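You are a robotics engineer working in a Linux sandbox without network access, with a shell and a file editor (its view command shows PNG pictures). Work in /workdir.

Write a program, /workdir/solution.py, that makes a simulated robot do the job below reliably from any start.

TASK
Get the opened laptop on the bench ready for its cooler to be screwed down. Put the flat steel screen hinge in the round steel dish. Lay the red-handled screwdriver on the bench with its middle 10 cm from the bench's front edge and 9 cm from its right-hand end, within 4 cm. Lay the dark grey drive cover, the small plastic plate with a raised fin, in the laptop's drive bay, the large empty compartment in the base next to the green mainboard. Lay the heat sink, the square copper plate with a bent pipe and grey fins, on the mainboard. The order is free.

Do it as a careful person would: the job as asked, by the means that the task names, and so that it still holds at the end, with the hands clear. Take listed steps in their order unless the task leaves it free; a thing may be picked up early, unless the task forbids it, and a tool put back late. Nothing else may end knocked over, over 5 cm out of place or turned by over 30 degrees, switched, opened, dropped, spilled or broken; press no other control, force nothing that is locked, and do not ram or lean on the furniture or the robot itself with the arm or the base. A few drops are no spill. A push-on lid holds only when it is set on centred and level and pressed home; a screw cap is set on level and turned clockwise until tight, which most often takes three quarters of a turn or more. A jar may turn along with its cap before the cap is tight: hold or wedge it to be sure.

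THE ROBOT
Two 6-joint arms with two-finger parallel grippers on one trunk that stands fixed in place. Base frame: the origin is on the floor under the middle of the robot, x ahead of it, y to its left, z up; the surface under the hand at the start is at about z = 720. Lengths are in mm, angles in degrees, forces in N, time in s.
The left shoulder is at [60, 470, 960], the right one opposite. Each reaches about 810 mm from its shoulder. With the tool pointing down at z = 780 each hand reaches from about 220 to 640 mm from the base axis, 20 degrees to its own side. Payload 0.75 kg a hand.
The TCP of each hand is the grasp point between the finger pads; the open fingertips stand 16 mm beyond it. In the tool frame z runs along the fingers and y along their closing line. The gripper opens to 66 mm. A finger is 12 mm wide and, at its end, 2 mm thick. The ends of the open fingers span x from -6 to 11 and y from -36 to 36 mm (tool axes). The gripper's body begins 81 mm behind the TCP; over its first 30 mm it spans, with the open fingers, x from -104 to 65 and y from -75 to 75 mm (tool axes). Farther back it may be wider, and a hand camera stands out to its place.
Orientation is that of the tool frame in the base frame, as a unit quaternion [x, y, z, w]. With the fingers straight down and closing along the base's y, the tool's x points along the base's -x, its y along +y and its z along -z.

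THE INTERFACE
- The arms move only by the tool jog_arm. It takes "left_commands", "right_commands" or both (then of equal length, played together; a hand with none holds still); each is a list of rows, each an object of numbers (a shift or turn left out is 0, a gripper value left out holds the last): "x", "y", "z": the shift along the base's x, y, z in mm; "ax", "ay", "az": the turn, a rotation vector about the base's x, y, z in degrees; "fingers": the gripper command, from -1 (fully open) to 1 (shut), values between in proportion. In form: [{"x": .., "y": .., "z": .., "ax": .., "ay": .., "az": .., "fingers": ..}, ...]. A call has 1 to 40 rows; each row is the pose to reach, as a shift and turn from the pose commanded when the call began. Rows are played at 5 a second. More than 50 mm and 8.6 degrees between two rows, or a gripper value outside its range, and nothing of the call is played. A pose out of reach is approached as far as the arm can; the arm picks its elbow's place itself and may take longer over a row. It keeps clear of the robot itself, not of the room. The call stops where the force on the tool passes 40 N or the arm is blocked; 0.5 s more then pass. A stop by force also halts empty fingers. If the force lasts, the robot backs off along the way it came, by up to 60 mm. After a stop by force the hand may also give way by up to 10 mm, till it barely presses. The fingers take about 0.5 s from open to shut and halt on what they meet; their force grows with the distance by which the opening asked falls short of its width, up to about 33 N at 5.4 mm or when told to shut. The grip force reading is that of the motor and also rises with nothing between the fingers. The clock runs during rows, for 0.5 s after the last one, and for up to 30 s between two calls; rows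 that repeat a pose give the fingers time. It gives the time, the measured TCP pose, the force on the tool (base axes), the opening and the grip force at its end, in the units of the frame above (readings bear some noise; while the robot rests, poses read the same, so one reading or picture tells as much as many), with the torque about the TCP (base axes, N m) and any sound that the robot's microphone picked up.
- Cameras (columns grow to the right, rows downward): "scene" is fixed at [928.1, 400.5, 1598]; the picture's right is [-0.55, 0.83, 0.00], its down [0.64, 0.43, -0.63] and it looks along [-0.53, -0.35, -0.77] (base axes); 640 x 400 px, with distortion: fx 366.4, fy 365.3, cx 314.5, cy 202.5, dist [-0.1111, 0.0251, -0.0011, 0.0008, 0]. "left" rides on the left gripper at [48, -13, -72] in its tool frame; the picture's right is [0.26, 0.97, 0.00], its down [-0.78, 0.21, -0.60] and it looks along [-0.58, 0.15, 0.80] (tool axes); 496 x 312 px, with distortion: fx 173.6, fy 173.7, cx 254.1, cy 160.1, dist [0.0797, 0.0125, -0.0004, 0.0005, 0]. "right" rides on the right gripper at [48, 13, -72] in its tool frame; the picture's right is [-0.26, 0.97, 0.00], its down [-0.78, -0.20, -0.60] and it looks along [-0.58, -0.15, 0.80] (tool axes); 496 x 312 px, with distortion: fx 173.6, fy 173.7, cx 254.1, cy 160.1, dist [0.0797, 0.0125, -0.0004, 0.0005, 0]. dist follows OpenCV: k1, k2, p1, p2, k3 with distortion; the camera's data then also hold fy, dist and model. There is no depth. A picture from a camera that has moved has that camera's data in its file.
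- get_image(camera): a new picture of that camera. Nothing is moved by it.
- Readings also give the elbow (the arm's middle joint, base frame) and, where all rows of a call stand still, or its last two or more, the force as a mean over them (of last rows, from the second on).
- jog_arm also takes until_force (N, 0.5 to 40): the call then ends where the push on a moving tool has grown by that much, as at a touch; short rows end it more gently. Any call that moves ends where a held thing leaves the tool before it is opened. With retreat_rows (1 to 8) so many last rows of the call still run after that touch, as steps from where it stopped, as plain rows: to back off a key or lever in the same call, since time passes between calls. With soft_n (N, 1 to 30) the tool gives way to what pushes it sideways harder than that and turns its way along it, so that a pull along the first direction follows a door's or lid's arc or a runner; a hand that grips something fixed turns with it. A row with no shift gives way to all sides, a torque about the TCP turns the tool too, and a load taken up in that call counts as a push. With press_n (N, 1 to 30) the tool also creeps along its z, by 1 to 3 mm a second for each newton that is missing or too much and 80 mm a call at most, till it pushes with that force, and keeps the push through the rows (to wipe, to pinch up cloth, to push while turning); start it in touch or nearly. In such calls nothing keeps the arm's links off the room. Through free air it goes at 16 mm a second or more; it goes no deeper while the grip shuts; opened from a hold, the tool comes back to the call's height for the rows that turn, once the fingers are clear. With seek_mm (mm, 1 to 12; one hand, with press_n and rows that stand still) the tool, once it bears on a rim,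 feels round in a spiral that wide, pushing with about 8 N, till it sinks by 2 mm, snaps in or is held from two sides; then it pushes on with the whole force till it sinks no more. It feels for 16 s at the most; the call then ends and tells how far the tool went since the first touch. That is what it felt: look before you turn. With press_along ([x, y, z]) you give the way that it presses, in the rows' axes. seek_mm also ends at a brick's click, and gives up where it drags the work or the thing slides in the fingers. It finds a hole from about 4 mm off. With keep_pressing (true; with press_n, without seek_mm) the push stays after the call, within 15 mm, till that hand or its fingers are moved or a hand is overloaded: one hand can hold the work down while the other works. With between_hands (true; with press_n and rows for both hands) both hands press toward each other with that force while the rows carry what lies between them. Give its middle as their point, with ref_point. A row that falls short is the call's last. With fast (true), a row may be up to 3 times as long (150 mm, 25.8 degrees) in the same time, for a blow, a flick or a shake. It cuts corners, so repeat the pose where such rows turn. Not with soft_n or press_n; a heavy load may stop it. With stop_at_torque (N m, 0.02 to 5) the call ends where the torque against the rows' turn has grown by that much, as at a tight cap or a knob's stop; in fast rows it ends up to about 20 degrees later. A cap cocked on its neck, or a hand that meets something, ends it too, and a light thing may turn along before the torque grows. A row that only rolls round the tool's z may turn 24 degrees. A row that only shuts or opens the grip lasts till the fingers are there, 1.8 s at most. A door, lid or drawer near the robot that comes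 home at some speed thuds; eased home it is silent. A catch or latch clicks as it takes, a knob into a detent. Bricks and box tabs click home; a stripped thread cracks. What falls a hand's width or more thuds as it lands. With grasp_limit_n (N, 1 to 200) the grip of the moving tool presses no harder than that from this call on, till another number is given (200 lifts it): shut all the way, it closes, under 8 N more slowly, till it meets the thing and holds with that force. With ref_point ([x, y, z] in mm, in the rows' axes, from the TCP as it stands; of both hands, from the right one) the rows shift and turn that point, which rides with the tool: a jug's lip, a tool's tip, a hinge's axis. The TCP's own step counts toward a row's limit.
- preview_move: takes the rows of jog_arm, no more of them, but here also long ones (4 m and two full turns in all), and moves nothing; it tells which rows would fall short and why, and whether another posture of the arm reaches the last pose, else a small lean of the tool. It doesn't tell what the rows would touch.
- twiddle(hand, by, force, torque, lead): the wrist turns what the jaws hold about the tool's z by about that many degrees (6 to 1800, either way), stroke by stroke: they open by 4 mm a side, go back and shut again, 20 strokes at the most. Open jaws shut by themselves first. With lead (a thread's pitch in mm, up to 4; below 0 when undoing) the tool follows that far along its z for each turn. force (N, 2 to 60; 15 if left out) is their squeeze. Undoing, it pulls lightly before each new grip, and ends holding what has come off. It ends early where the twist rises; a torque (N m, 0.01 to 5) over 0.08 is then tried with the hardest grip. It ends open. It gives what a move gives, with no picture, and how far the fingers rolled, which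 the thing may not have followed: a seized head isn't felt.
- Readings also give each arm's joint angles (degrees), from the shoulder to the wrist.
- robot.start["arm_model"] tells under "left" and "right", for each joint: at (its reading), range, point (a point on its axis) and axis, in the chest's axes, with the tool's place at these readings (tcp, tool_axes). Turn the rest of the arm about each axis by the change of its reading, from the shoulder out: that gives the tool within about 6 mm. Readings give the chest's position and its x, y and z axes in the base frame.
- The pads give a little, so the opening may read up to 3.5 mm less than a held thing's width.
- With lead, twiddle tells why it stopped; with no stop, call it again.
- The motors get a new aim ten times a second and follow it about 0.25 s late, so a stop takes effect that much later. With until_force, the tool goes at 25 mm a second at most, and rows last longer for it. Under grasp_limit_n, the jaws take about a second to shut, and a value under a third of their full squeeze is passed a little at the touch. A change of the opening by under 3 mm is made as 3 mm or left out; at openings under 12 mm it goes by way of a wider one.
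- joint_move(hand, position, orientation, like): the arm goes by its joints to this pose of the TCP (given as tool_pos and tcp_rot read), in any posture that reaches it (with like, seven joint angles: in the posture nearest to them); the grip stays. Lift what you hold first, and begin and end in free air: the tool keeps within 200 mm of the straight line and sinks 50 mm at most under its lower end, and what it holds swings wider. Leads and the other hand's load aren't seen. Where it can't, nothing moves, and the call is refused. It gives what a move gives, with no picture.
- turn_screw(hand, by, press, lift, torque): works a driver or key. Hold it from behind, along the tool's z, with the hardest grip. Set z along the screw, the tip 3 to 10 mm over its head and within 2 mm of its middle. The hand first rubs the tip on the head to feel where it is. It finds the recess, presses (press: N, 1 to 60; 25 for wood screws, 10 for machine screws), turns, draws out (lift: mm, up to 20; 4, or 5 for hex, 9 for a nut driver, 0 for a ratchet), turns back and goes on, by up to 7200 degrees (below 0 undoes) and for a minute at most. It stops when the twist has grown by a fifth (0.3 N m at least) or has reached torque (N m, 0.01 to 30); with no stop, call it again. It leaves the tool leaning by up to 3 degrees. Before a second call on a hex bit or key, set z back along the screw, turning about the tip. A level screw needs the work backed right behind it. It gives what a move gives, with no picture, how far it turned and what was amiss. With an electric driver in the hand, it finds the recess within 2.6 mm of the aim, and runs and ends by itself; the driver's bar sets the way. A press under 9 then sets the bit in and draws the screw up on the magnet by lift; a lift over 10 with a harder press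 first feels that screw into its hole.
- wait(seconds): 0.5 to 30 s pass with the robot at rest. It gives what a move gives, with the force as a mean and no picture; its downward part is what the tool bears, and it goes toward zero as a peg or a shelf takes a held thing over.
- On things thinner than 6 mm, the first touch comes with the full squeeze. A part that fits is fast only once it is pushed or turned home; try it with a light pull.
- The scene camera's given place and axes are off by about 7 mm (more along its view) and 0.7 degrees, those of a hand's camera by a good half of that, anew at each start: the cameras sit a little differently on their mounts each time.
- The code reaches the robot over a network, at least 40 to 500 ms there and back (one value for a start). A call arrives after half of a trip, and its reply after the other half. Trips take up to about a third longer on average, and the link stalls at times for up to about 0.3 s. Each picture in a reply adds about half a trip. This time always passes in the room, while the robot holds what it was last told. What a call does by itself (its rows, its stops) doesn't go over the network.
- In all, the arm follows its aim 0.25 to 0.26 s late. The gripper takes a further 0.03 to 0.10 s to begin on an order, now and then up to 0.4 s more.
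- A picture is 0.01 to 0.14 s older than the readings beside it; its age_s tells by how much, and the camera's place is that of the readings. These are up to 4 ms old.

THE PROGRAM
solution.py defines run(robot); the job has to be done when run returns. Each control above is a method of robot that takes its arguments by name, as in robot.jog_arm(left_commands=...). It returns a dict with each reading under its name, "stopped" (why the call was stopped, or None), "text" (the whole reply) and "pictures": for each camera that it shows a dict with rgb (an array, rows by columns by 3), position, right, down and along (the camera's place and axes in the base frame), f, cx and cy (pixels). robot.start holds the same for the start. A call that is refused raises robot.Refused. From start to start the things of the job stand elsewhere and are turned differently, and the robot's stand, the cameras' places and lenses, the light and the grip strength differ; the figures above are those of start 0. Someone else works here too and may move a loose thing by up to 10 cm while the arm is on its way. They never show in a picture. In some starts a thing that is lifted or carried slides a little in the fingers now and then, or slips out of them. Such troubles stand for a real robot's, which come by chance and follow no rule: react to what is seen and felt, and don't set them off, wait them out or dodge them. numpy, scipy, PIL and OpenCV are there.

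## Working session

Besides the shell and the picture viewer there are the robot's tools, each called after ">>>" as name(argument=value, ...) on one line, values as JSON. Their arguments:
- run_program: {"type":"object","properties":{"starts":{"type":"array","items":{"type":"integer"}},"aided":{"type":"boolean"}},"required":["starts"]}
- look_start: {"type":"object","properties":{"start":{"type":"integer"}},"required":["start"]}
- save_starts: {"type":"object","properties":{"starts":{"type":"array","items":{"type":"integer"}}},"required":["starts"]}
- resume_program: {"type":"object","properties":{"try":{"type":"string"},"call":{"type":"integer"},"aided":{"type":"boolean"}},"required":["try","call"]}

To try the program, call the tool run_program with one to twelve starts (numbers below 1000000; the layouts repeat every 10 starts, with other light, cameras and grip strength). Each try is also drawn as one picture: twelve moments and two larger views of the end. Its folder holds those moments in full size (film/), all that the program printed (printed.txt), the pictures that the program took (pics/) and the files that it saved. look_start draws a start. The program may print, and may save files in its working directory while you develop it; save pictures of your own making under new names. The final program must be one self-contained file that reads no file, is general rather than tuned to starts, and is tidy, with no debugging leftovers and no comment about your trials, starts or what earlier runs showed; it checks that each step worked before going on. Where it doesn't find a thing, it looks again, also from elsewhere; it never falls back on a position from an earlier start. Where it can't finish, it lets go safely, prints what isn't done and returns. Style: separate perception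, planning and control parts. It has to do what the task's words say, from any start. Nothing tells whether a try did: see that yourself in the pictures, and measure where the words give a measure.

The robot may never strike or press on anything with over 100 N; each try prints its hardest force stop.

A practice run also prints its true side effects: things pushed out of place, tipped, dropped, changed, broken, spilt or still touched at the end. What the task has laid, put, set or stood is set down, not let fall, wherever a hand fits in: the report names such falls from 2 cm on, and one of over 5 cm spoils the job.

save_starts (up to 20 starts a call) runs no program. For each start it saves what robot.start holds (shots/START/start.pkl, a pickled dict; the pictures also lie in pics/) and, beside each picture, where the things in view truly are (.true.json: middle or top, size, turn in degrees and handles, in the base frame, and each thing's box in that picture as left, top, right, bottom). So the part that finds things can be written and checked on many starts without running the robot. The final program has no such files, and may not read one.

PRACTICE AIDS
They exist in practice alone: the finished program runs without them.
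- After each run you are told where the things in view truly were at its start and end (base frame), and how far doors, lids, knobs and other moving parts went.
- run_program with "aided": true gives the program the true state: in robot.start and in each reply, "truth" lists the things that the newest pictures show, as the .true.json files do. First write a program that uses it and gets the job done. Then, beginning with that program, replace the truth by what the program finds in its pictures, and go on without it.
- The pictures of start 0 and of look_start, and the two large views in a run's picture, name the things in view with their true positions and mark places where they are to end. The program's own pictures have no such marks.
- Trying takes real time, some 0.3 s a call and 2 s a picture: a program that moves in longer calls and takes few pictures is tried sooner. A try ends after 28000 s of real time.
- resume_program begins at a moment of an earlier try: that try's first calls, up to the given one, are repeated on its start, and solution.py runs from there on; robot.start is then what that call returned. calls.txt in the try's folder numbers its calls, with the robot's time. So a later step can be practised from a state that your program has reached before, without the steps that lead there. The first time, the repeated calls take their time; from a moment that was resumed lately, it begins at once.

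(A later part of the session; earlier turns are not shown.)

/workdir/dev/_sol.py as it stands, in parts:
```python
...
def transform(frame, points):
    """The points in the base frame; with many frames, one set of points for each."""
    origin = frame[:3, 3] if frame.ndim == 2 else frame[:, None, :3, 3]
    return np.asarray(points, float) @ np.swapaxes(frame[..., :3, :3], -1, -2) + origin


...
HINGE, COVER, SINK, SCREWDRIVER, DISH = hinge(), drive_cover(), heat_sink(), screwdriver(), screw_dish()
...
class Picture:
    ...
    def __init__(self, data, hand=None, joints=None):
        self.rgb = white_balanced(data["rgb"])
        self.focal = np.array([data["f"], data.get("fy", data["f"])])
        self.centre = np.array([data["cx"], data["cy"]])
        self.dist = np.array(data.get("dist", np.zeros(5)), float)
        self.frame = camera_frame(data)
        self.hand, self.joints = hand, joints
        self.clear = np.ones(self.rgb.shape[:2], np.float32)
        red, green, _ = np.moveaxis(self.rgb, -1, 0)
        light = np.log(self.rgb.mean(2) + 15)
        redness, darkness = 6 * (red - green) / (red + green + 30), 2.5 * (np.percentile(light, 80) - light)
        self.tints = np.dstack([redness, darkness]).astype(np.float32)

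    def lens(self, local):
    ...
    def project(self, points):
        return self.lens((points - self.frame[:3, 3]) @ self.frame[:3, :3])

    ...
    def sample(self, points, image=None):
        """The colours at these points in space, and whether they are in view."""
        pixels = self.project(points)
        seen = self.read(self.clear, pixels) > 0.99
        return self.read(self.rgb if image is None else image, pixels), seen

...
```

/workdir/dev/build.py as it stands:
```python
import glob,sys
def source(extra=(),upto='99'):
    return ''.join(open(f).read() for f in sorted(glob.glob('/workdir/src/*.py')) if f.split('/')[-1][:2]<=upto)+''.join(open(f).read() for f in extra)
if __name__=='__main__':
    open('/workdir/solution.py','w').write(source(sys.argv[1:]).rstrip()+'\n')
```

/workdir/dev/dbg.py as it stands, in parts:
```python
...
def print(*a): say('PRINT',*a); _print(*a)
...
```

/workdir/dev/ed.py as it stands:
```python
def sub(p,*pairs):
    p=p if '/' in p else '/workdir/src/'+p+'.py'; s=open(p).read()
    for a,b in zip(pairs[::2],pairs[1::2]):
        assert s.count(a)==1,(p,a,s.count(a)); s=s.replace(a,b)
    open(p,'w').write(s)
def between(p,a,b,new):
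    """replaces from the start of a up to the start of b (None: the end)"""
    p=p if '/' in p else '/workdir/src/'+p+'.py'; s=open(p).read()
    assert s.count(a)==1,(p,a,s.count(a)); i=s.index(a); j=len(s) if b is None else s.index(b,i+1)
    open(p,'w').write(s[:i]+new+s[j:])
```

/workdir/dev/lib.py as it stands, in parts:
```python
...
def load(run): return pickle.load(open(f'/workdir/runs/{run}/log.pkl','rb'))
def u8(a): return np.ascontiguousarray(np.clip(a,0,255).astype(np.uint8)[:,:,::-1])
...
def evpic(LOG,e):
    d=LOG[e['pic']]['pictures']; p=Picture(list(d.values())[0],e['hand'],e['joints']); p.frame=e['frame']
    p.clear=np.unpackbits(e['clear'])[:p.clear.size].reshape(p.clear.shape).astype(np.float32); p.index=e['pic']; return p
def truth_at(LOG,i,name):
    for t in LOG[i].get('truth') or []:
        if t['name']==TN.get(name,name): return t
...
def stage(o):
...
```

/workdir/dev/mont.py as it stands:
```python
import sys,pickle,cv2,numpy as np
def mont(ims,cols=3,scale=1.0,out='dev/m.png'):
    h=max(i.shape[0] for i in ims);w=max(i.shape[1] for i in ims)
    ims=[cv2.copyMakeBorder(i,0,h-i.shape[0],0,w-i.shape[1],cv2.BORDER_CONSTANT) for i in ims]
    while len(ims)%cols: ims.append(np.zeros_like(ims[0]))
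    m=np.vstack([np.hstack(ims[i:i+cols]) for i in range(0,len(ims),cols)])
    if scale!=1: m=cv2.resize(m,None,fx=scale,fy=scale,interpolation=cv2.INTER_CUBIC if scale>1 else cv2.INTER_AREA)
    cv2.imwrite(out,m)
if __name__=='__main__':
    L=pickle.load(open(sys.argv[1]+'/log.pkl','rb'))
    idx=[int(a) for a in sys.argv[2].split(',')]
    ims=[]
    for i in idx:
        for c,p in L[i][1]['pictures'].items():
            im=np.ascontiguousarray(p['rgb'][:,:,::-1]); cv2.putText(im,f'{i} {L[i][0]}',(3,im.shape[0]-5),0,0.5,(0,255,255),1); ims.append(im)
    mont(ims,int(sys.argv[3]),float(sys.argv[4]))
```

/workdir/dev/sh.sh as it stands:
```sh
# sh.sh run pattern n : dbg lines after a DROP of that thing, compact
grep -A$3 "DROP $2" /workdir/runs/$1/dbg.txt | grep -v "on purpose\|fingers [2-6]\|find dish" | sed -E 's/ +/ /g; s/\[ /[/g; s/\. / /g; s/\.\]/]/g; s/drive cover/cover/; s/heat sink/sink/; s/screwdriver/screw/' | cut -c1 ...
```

View /workdir/dev/m.png

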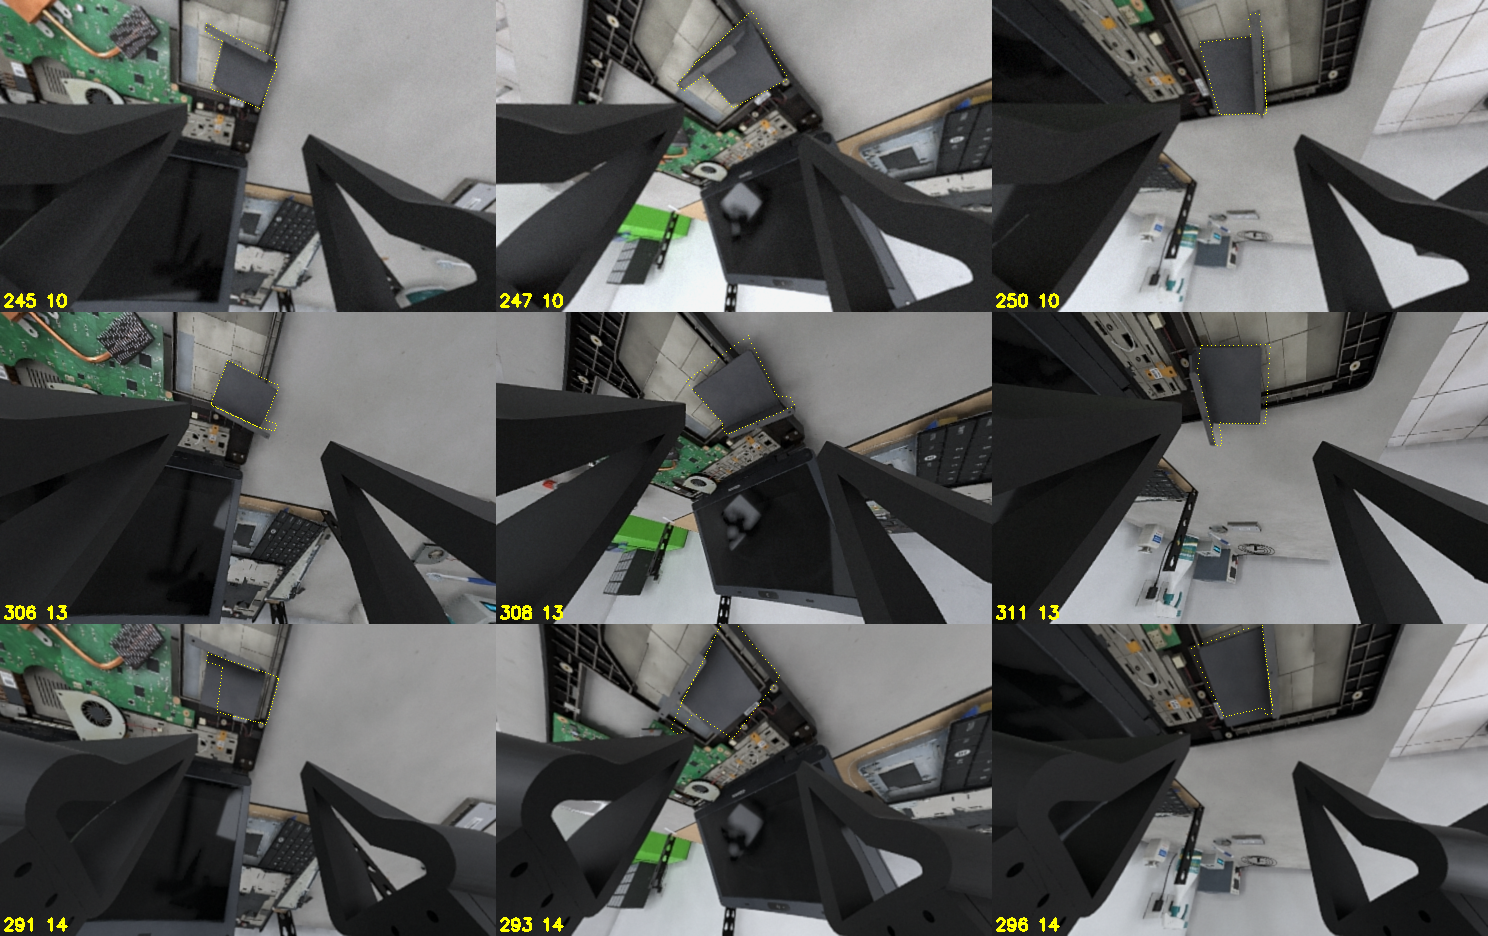

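```bash
cd /workdir/dev; chmod +x sh.sh; for r in 110 113 114; do echo == $r; ./sh.sh 022_start$r drive 7; done; cat > t90.py <<'E'
from lib import *
# tone of the cover's face in found pictures
rows=[]
for run in sorted(glob.glob('/workdir/runs/02[12]*')+glob.glob('/workdir/runs/018*')):
    run=os.path.basename(run)
    try: LOG,EV=load(run)
    except Exception: continue
    out=[]
    for e in EV:
        if e.get('thing')=='drive cover' and e['kind'] in('cand','askew') and e.get('found') and e['hand'] and (e['kind']=='askew' or e['result'] is not None):
            p=evpic(LOG,e); pl=e['found'][0][0]
            t,s=p.sample(transform(pl,COVER.face),p.tints); c,_=p.sample(transform(pl,COVER.face))
            if s.sum()<30: continue
            c=np.median(c[s],0); out.append(f"{np.median(t[s][:,1]):.1f}/{100*(c[2]-c[0])/(c[2]+c[0]+30):.0f}")
    print(run,*out)
E
python3 t90.py
```

```text
== 110
[241] DROP cover 0.0
[245] askew cover 1 [444.4 197.3 734.9] y-97 t10 q0.56 s1.00 look0 T [444 190 741] y-99 t11 z719.0
[247] askew cover 2 [442 198.1 728.7] y-98 t9 q0.50 s1.00 look0 T [444 190 741] y-99 t11 z719.0
[250] askew cover 3 [439.4 197.1 725.1] y-97 t9 q0.42 s1.00 look0 T [444 190 741] y-99 t11 z719.0
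[252] find cover NONE next q0.48 s1.00 T [444 190 741] y-99 t11 z719.0
[254] find cover NONE next q0.51 s1.00 T [444 190 741] y-99 t11 z719.0
== 113
[302] DROP cover 0.0
[306] askew cover 1 [510.9 218.7 740.7] y82 t21 q0.59 s1.00 look0 T [515 219 749] y77 t4 z732.0
[308] askew cover 2 [508.9 220.2 734.6] y76 t3 q0.47 s1.00 look0 T [515 219 749] y77 t4 z732.0
[311] askew cover 3 [508.6 219.5 734 ] y76 t4 q0.41 s1.00 look0 T [515 219 749] y77 t4 z732.0
[313] find cover NONE next q0.69 s0.33 T [515 219 749] y77 t4 z732.0
[315] find cover NONE next q0.45 s1.00 T [515 219 749] y77 t4 z732.0
== 114
[287] DROP cover 0.0
[291] askew cover 1 [456.2 196.9 722.7] y-90 t6 q0.45 s1.00 look0 T [449 171 740] y-93 t9 z722.0
[293] askew cover 2 [457.8 197.9 744.4] y-86 t20 q0.31 s0.94 look0 T [449 171 740] y-93 t9 z722.0
[296] askew cover 3 [459.5 172.6 720.2] y-92 t13 q0.34 s0.98 look0 T [449 171 740] y-93 t9 z722.0
[298] find cover NONE next q0.35 s1.00 T [449 171 740] y-93 t9 z722.0
[300] find cover NONE next q0.45 s1.00 T [449 171 740] y-93 t9 z722.0Traceback (most recent call last):
  File "/workdir/dev/t90.py", line 10, in <module>
    if e.get('thing')=='drive cover' and e['kind'] in('cand','askew') and e.get('found') and e['hand'] and (e['kind']=='askew' or e['result'] is not None):
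                                                                                                                                  ~^^^^^^^^^^
KeyError: 'result'
```

```bash
cd /workdir/dev; sed -i "s/e\['result'\] is not None/e.get('result') is not None/" t90.py; python3 t90.py; cat > t91.py <<'E'
from lib import *
ims=[]
for run,idx in (('022_start110',(245,247,250)),('022_start114',(291,293,296))):
    LOG,EV=load(run)
    for i in idx:
        e=[e for e in EV if e.get('pic')==i][0]; p=evpic(LOG,e); t=truth_at(LOG,i,'drive cover')
        u=p.project(np.array(t['centre'],float)).round().astype(int); x0=np.clip(u[0]-80,0,336); y0=np.clip(u[1]-70,0,172)
        c=p.rgb[y0:y0+140,x0:x0+160]; d=p.tints[y0:y0+140,x0:x0+160,1]
        b=(c[...,2]-c[...,0])/(c[...,2]+c[...,0]+30)
        a=[u8(c*1.4),cv2.applyColorMap(np.uint8(np.clip(d*50+25,0,255)),cv2.COLORMAP_TURBO),cv2.applyColorMap(np.uint8(np.clip(b*1500+128,0,255)),cv2.COLORMAP_TURBO)]
        ims.append(cv2.resize(np.vstack(a),None,fx=1.6,fy=1.6,interpolation=cv2.INTER_CUBIC))
cv2.imwrite('m.png',np.hstack(ims))
E
python3 t91.py
```

```text
018_start20
018_start22
018_start23
018_start24
018_start25
018_start26
018_start27
018_start29
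021_start100 2.1/3 1.9/2 1.8/3 1.9/2
021_start102 2.0/3 2.0/3 0.9/3 1.8/3
021_start105 1.9/3 1.9/3 1.0/2 1.1/2 1.9/2 1.9/2
021_start106 2.0/4 2.0/4 2.1/3 1.9/4 1.9/4 1.9/3 1.9/4 1.9/3 1.9/3 1.9/3 1.9/3 1.9/3 1.9/3 1.9/4 1.9/3 1.9/4
021_start107 1.8/3 2.0/3 1.4/3 1.9/3
022_start110 2.0/3 2.0/3 1.5/3 1.7/3 2.1/2 0.7/-8 0.3/-15 0.4/-17 0.3/-15 0.6/-16 0.2/-15 0.2/-16 0.3/-15 0.5/-16 0.2/-15 0.5/-17 0.3/-15 0.6/-16 0.2/-15
022_start111 1.9/3 2.0/3 1.9/3 1.7/4 2.1/2 2.3/3 2.2/3
022_start113 0.1/-16 0.3/-17 0.1/-16 0.2/-17 1.7/4 1.8/3 1.5/4 1.6/3 2.0/3
022_start114 1.9/4 2.1/3 1.5/3 1.5/3 2.1/3 0.5/-8 0.5/-6 0.2/-15 0.2/-15 0.2/-15 0.6/-16 0.2/-15 0.2/-15 0.2/-15 0.3/-15 0.2/-15 0.2/-15 0.2/-15 0.7/-15 0.2/-15
022_start118 1.7/3 2.1/3 1.9/4 1.7/3 2.2/3 1.9/4 1.0/3
022_start119 0.1/-15 0.6/-17 0.4/-16 0.9/-18 2.0/1 2.2/3 1.7/3 1.9/3 2.1/4 1.8/3 2.1/3 2.0/4 1.9/3 1.4/3
```

View /workdir/dev/m.png

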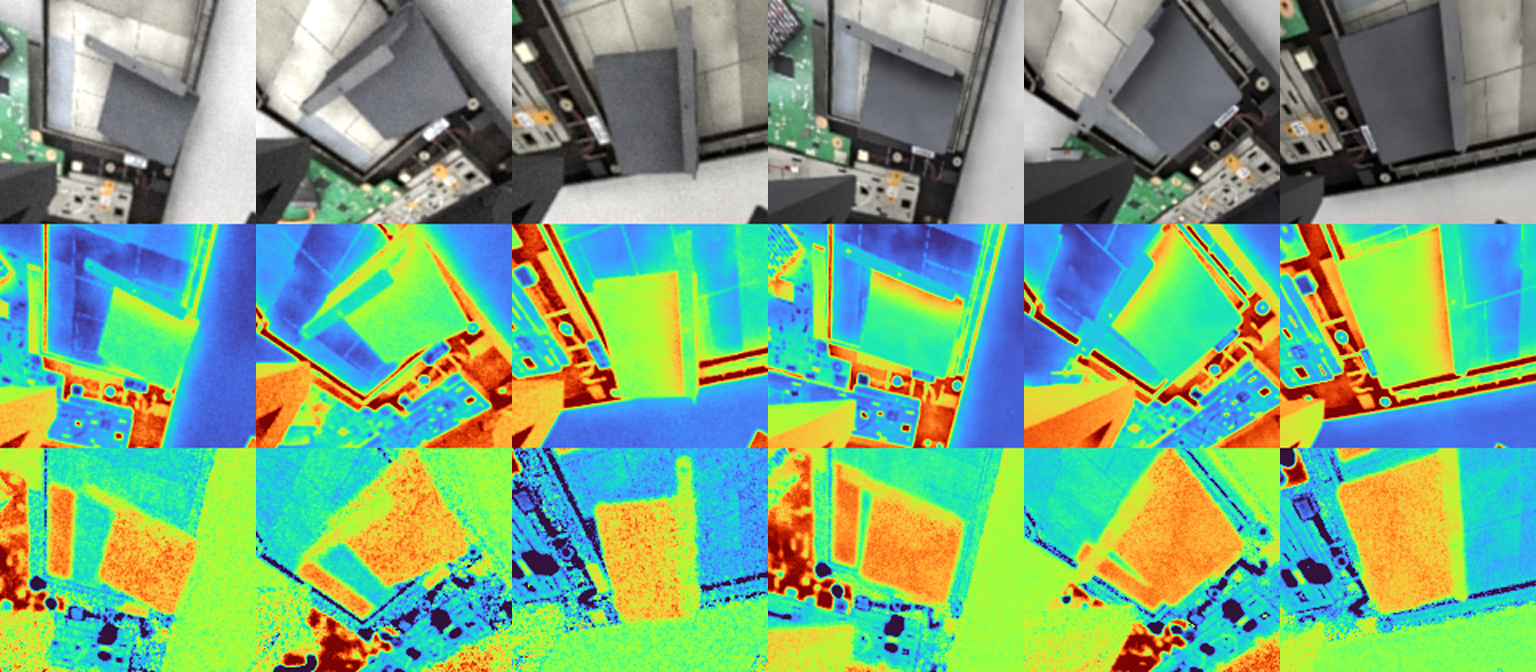

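```bash
cd /workdir/dev; for r in 113 114; do echo == $r; ./sh.sh 022_start$r hinge 8; done; cat > t91.py <<'E'
# crops round the truth: t91.py thing run:idx,idx ...
from lib import *
ims=[]; name=sys.argv[1]; W,H=(100,80) if name=='hinge' else (160,140); k=256/W
for a in sys.argv[2:]:
    run,idx=a.split(':'); LOG,EV=load(run)
    for i in map(int,idx.split(',')):
        e=[e for e in EV if e.get('pic')==i][0]; p=evpic(LOG,e); t=truth_at(LOG,i,name) or next(truth_at(LOG,j,name) for j in range(i,len(LOG)) if truth_at(LOG,j,name))
        u=p.project(np.array(t['centre'],float)).round().astype(int); x0=np.clip(u[0]-W//2,0,496-W); y0=np.clip(u[1]-H//2,0,312-H)
        c=p.rgb[y0:y0+H,x0:x0+W]; d=p.tints[y0:y0+H,x0:x0+W,1]
        b=(c[...,2]-c[...,0])/(c[...,2]+c[...,0]+30)
        a=[u8(c*1.2),cv2.applyColorMap(np.uint8(np.clip(d*50+50,0,255)),cv2.COLORMAP_TURBO),cv2.applyColorMap(np.uint8(np.clip(b*1500+128,0,255)),cv2.COLORMAP_TURBO)]
        ims.append(cv2.resize(np.vstack(a),None,fx=k,fy=k,interpolation=cv2.INTER_CUBIC))
cv2.imwrite('m.png',np.hstack(ims))
E
python3 t91.py hinge 022_start113:110,112,115 022_start114:123,125,128
```

```text
== 113
[106] DROP hinge 0.0
[110] askew hinge 1 [433.9 -138.8 731.1] y-174 t28 q0.51 s1.00 look2 T [424 -129 746] y-68 t46 z720.0
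[112] askew hinge 2 [414.9 -142.8 719.2] y-148 t6 q0.36 s0.95 look2 T [424 -129 746] y-68 t46 z720.0
[115] askew hinge 3 [392.7 -113.4 725.4] y51 t13 q0.40 s0.50 look3 T [424 -129 746] y-68 t46 z720.0
[117] find hinge [480.1 -42 735.5] y21 t0 q0.52 s0.61 next q0.59 s0.41 T [424 -129 746] y-68 t46 z720.0
[119] plan hinge right w18.3 cost 4.8 lean 16 roll 0 goal [-37.2 -284.7 14.5] y1 t0
== 114
[119] DROP hinge 0.0
[123] askew hinge 1 [385.6 -118.7 744.1] y80 t7 q0.57 s1.00 look3 T [373 -106 732] y180 t155 z716.0
[125] askew hinge 2 [441.2 -49.3 730 ] y-162 t12 q0.41 s0.76 look0 T [373 -106 732] y180 t155 z716.0
[128] askew hinge 3 [440.3 -49.2 731.7] y-160 t10 q0.38 s0.84 look0 T [373 -106 732] y180 t155 z716.0
[130] find hinge NONE next q0.64 s0.43 T [373 -106 732] y180 t155 z716.0
[132] find hinge [283.4 -165 720 ] y165 t0 q0.59 s0.94 next q0.84 s0.43 T [373 -106 732] y180 t155 z716.0
```

View /workdir/dev/m.png

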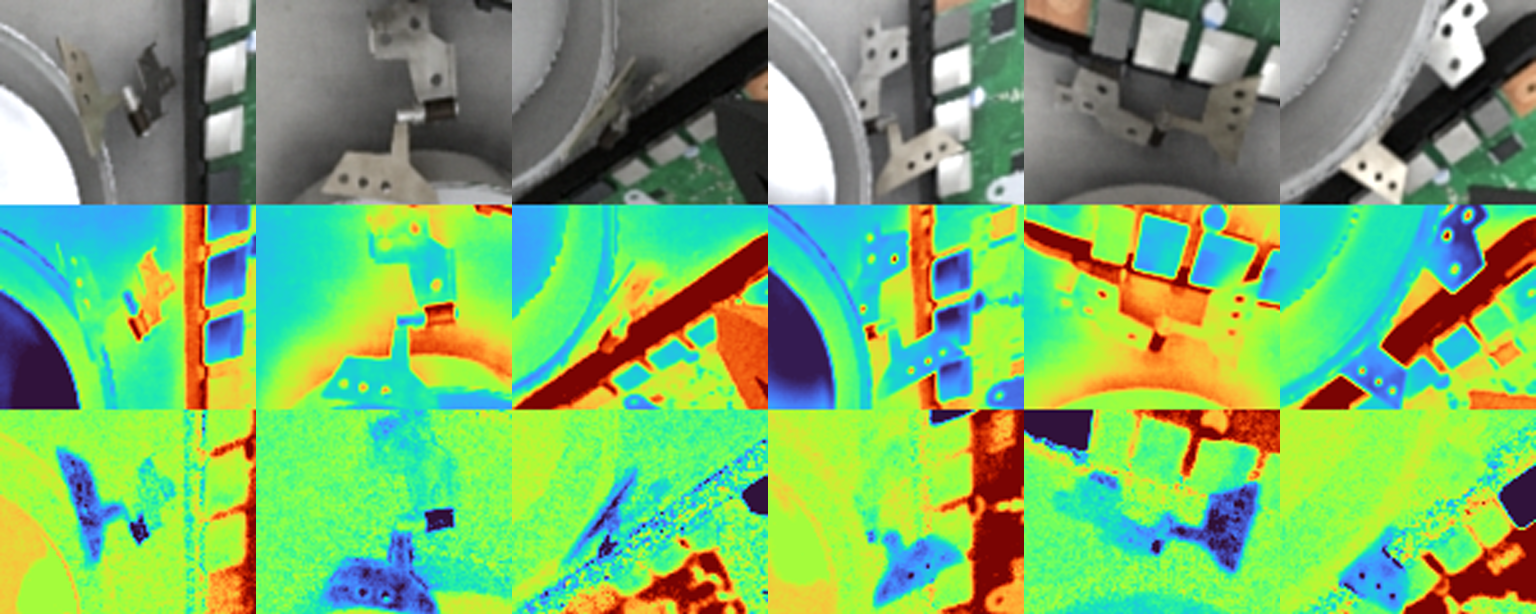

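```bash
cd /workdir/dev; cat mkset.py t80.py sh.sh; ls -la *.pkl; df -h /workdir | tail -1; du -sh ../runs
```

```text
# builds /workdir/dev/set.pkl from runs: every hand picture with its state and the true places
from lib import *
out=[]
for run in sys.argv[1:]:
    LOG,EV=load(run); first=max(e['pic'] for e in EV if e['kind']=='bench')
    E,pic=eyes_at(LOG,first); g=E.calibration.laptop[:3,3]-truth_at(LOG,0,'opened laptop')['centre']; g[2]=0
    known={t['name']:t for t in LOG[0]['truth']}
    for i,d in enumerate(LOG):
        known.update({t['name']:t for t in d.get('truth') or []})
        if i==0 or d['call'][0]!='get_image' or d['call'][1]['camera']=='scene': continue
        E.link.at(i); es=[e for e in EV if e.get('pic')==i]; set_state(E,LOG,max(i-1,first)); p=pic(i); r=E.room
        now={t['name'] for t in d.get('truth') or []}
        T={n:(flat_pose(*(np.array(known[TN[n]]['centre'])+g)[:2],0 if n=='dish' else known[TN[n]]['yaw']+(90 if n=='hinge' else 0)),known[TN[n]]['foot_top_z'][0],known[TN[n]]['tilt']) for n in THINGS if TN[n] in known}
        asked=[(e['thing'],e.get('centre',T[e['thing']][0][:3,3])) for e in es if e['kind'] in('cand','indish') and e['hand']]
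        out.append(dict(run=run,i=i,data=d['pictures'][p.hand],frame=p.frame,tool=E.calibration.tool(p.hand,p.joints),opening=E.link.opening(p.hand),hand=p.hand,laptop=r.laptop,bench=E.calibration.laptop@pose((-176,-507,0)),T=T,asked=asked,shown={n for n in THINGS if TN[n] in now}))
pickle.dump(out,open('set.pkl','wb')); print(len(out),sum(len(o['asked']) for o in out))
# t80.py thing [neg]: true and false scores
from lib import *
from multiprocessing import Pool
S=pickle.load(open('set.pkl','rb')); name=sys.argv[1]; th=THINGS[name]
def job(a):
    k,centre=a; o=S[k]; E,p=stage(o); t=E.room.places.get(th)
    f=sorted([s for s in E.candidates(th,p,centre,130) if s.share>0.25],key=lambda s:-s.score)
    ok=lambda s: t is not None and apart(s.place,t)<9 and abs(yaw_of(inverse(s.place)@t))<12
    near=lambda s: t is not None and apart(s.place,t)<(60 if th is DISH else 45)
    r=[s for s in f if ok(s)]; w=[s for s in f if not near(s) and s.share>0.55]; n=[s for s in f if near(s) and not ok(s)]
    return dict(id=f"{o['run'][-2:]}:{o['i']}",k=k,g=t is not None and gname(E.room,t,th),r=r[0] if r else None,w=max(w,key=lambda s:s.quality) if w else None,n=n[0] if n else None,wg=w and gname(E.room,max(w,key=lambda s:s.quality).place,th))
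pos=[(k,c) for k,o in enumerate(S) for n,c in o['asked'] if n==name]
if th is DISH: pos=pos[::2]+[a for a in pos[1::2] if S[a[0]]['opening']<60 or S[a[0]]['frame'][2,3]<900]
neg=[]
for k,o in list(enumerate(S))[3::9]:
    f=o['frame']; d=f[:3,:3]@np.array([0,-0.35,1]); neg.append((k,f[:3,3]+d*(725-f[2,3])/d[2]))
t0=time.time()
with Pool(2) as P: R=P.map(job,pos); N=P.map(job,neg) if len(sys.argv)>2 else []
fs=lambda s: 'none' if s is None else f'{s.quality:.2f}/{s.share:.1f}'
for g in sorted({str(r['g']) for r in R}):
    rs=sorted([r for r in R if str(r['g'])==g],key=lambda r:r['r'].quality if r['r'] else -1)
    print(name,g,len(rs),'low:',' '.join(f"{r['id']}={fs(r['r'])}" for r in rs[:5]),'median',fs(rs[len(rs)//2]['r']))
print(' near-wrong:',' '.join(f"{r['id']}={fs(r['n'])}vs{fs(r['r'])}" for r in sorted([r for r in R if r['n']],key=lambda r:(r['r'].score if r['r'] else 0)-r['n'].score)[:4]))
print(' wrong:',' '.join(f"{r['id']}={fs(r['w'])}@{r['wg']}" for r in sorted([r for r in R+N if r['w']],key=lambda r:-r['w'].quality)[:8]),f'{time.time()-t0:.0f}s')
pickle.dump((R,N),open(f'res_{name[:4]}.pkl','wb'))
# sh.sh run pattern n : dbg lines after a DROP of that thing, compact
grep -A$3 "DROP $2" /workdir/runs/$1/dbg.txt | grep -v "on purpose\|fingers [2-6]\|find dish" | sed -E 's/ +/ /g; s/\[ /[/g; s/\. / /g; s/\.\]/]/g; s/drive cover/cover/; s/heat sink/sink/; s/screwdriver/screw/' | cut -c1-125
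-rw-r--r-- 1 agent agent 352908066 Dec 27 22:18 P007.pkl
-rw-r--r-- 1 agent agent    562760 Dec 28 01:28 ims_dish.pkl
-rw-r--r-- 1 agent agent   1125398 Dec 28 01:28 ims_driv.pkl
-rw-r--r-- 1 agent agent   1125398 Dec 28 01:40 ims_heat.pkl
-rw-r--r-- 1 agent agent   1125398 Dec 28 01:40 ims_hing.pkl
-rw-r--r-- 1 agent agent    562760 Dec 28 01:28 ims_scre.pkl
-rw-r--r-- 1 agent agent     27788 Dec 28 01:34 res_dish.pkl
-rw-r--r-- 1 agent agent     22825 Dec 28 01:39 res_driv.pkl
-rw-r--r-- 1 agent agent     19399 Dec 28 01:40 res_heat.pkl
-rw-r--r-- 1 agent agent    298573 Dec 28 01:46 res_hing.pkl
-rw-r--r-- 1 agent agent     15795 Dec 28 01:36 res_scre.pkl
-rw-r--r-- 1 agent agent 166002794 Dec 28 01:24 set.pkl
-rw-r--r-- 1 agent agent 159993309 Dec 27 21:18 views.pkl
-rw-r--r-- 1 agent agent 160043647 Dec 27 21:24 views1.pkl
-rw-r--r-- 1 agent agent 136792920 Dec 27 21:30 views2.pkl
-rw-r--r-- 1 agent agent 136792886 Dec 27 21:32 views3.pkl
-rw-r--r-- 1 agent agent 136792886 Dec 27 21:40 views4.pkl
/dev/vda        252G  4.5G   77G   6% /
1.7G	../runs
```

```bash
cd /workdir/dev; rm -f views*.pkl P007.pkl; cp -r ../src ../src_v22; python3 t80.py 'drive cover' neg; python3 t80.py hinge neg
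```

```text
drive cover bay 6 low: t8:151=0.66/1.0 23:164=0.67/1.0 20:198=0.69/1.0 24:158=0.74/1.0 29:176=0.78/1.0 median 0.74/1.0
drive cover bench 16 low: 26:144=0.76/1.0 26:146=0.76/1.0 26:142=0.76/1.0 26:140=0.77/1.0 20:176=0.79/1.0 median 0.83/0.9
 near-wrong: 20:198=0.62/0.9vs0.69/1.0 24:158=0.69/0.9vs0.74/1.0 t1:172=0.75/0.9vs0.81/1.0 29:176=0.72/0.9vs0.78/1.0
 wrong: 23:143=0.58/0.7@bay t1:28=0.57/0.7@board t8:88=0.57/0.8@bench 23:8=0.46/0.7@board 20:12=0.43/0.9@bay 26:6=0.34/0.9@bay 26:42=0.33/0.8@bench 26:24=0.33/0.9@board 41s
hinge board 16 low: t1:73=0.59/1.0 24:53=0.64/1.0 24:55=0.65/1.0 29:53=0.69/1.0 23:53=0.69/1.0 median 0.72/1.0
hinge dish 28 low: t1:94=0.36/1.0 t1:100=0.39/1.0 23:82=0.48/1.0 t1:96=0.48/1.0 29:90=0.50/1.0 median 0.56/1.0
 near-wrong: 29:90=0.54/1.0vs0.50/1.0 t1:94=0.37/1.0vs0.36/1.0 t1:96=0.47/1.0vs0.48/1.0 t1:100=0.38/1.0vs0.39/1.0
 wrong: 23:152=0.81/0.6@bench 29:96=0.69/0.6@bench 23:82=0.68/0.7@bench t8:75=0.68/0.7@bench 23:44=0.67/0.7@bench 29:90=0.64/0.7@bench 24:53=0.63/0.6@bench 24:53=0.63/0.6@bench 215s
```

```bash
cd /workdir/dev; cat > e1.py <<'E'
from ed import *
sub('30_picture','''        red, green, _ = np.moveaxis(self.rgb, -1, 0)
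''','''        red, green, blue = np.moveaxis(self.rgb, -1, 0)
''','''        self.tints = np.dstack([redness, darkness]).astype(np.float32)
''','''        blueness = cv2.GaussianBlur(25 * (blue - red) / (blue + red + 30), (0, 0), 0.7)
        self.tints = np.dstack([redness, darkness, blueness]).astype(np.float32)
''')
E
python3 e1.py; cat > t92.py <<'E'
from lib import *
S=pickle.load(open('set.pkl','rb')); R,N=pickle.load(open('res_hing.pkl','rb'))
pts={'big':[(20,-12,1.7),(16,-5,1.7),(24,3,1.7),(27,9,1.7),(19,-16,1.7)],'small':[(-5,16,1.7),(-12,15,1.7),(-20,6,1.7),(-18,1,1.7),(-28,12,1.7)],'barrel':[(2.8,15,6),(2.8,17,6),(2.8,19,6)],'ground':[(0,-10,0),(-5,-5,0),(12,20,0),(-10,30,0),(-35,0,0),(35,0,0)]}
ims=[]
for r in R[::2]:
    if not r['r']: continue
    E,p=stage(S[r['k']]); pl=r['r'].place
    print(r['id'],r['g'],*[f"{k} {np.median(p.sample(transform(pl,v),p.tints)[0],0).round(1)}" for k,v in pts.items()])
    u=p.project(pl[:3,3]).round().astype(int); W,H=100,80;x0=np.clip(u[0]-W//2,0,496-W); y0=np.clip(u[1]-H//2,0,312-H)
    ims.append(cv2.resize(np.vstack([u8(p.rgb[y0:y0+H,x0:x0+W]),cv2.applyColorMap(np.uint8(np.clip(p.tints[y0:y0+H,x0:x0+W,2]*50+128,0,255)),cv2.COLORMAP_TURBO)]),None,fx=1.3,fy=1.3))
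mont(ims,11,1,'m.png')
E
python3 t92.py
```

```text
t1:73 board big [ 0.1 -0.2 -1. ] small [-0.  -0.3  0.1] barrel [ 0.2  2.6 -1.2] ground [-0.9  1.2  1.6]
t1:94 dish big [ 0.1  0.4 -1.2] small [-0.  -0.1  0. ] barrel [ 0.1  2.  -0.3] ground [-0.  -0.1  0. ]
t1:98 dish big [ 0.1  0.6 -1.5] small [-0.   0.3 -0.1] barrel [ 0.2  3.5 -2.1] ground [-0.   0.   0.3]
t8:46 board big [ 0.1  0.  -1.2] small [-0.  -1.   0.3] barrel [ 0.3  2.5 -2.6] ground [-0.9  1.3  1.6]
t8:69 dish big [ 0.1  0.5 -1.6] small [-0.1 -1.   0.4] barrel [ 0.3  2.5 -2.9] ground [-0.1 -0.6  0.5]
t8:73 dish big [ 0.1  0.7 -1.6] small [ 0.   0.1 -0.2] barrel [ 0.3  3.4 -2.5] ground [-0.   0.   0.3]
20:78 board big [ 0.  -0.9 -0.8] small [-0.  -1.   0.2] barrel [ 0.2  2.6 -1.4] ground [-1.1  1.1  1.9]
20:101 dish big [ 0. -1.  0.] small [-0.  -0.1  0.1] barrel [ 0.1  2.3 -1.2] ground [-0.  -0.8  0.4]
20:105 dish big [ 0.1  0.7 -1.4] small [-0.   0.3 -0.2] barrel [ 0.2  3.3 -1.9] ground [-0.   0.1  0.3]
23:53 board big [-0.1 -1.   0.3] small [-0.1 -0.4  0.2] barrel [ 0.2  2.5 -2.5] ground [-0.9  1.   1.3]
23:75 dish big [-0.1 -0.8  0.7] small [-0.   0.5 -0.2] barrel [ 0.2  2.1 -2.1] ground [-0.1 -0.7  0.7]
23:80 dish big [ 0.1  0.6 -1.5] small [ 0.   0.6 -0.2] barrel [ 0.3  3.4 -3.2] ground [-0.   0.4  0.1]
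24:53 board big [-0.  -1.1  0.2] small [-0.1 -0.2  0.1] barrel [ 0.2  2.8 -2. ] ground [-0.7  0.8  0.9]
24:76 dish big [-0.  -1.   0.2] small [-0.   0.3  0.1] barrel [ 0.2  2.4 -1.4] ground [-0.1 -0.7  0.5]
24:80 dish big [ 0.1  0.6 -1.5] small [-0.   0.6 -0.3] barrel [ 0.4  3.2 -2.6] ground [-0.   0.1  0.4]
26:53 board big [-0. -1.  0.] small [-0.1  0.1  0. ] barrel [ 0.2  2.6 -1.4] ground [-1.2  1.5  2.1]
26:78 dish big [-0.  -0.7  0. ] small [-0.   0.2  0.1] barrel [ 0.1  2.4 -0.3] ground [-0.  -0.4  0.4]
26:82 dish big [ 0.1  0.3 -1.3] small [-0.   0.2 -0.1] barrel [ 0.2  3.3 -1.8] ground [-0.   0.3  0.4]
29:53 board big [ 0.1  0.  -1.1] small [-0.1 -0.8  0.2] barrel [ 0.1  3.1 -1.4] ground [-1.   1.4  1.9]
29:67 board big [ 0.  -1.1 -0.6] small [-0.1 -0.2  0.2] barrel [ 0.2  2.7 -1.5] ground [-1.2  0.9  1.9]
29:90 dish big [ 0.  -0.9 -0. ] small [-0.  -0.2  0.1] barrel [ 0.2  2.5 -1.4] ground [-0.  -0.8  0.5]
29:94 dish big [ 0.1  0.6 -1.5] small [-0.   0.4 -0.2] barrel [ 0.1  3.4 -1.5] ground [-0.   0.1  0.3]
```

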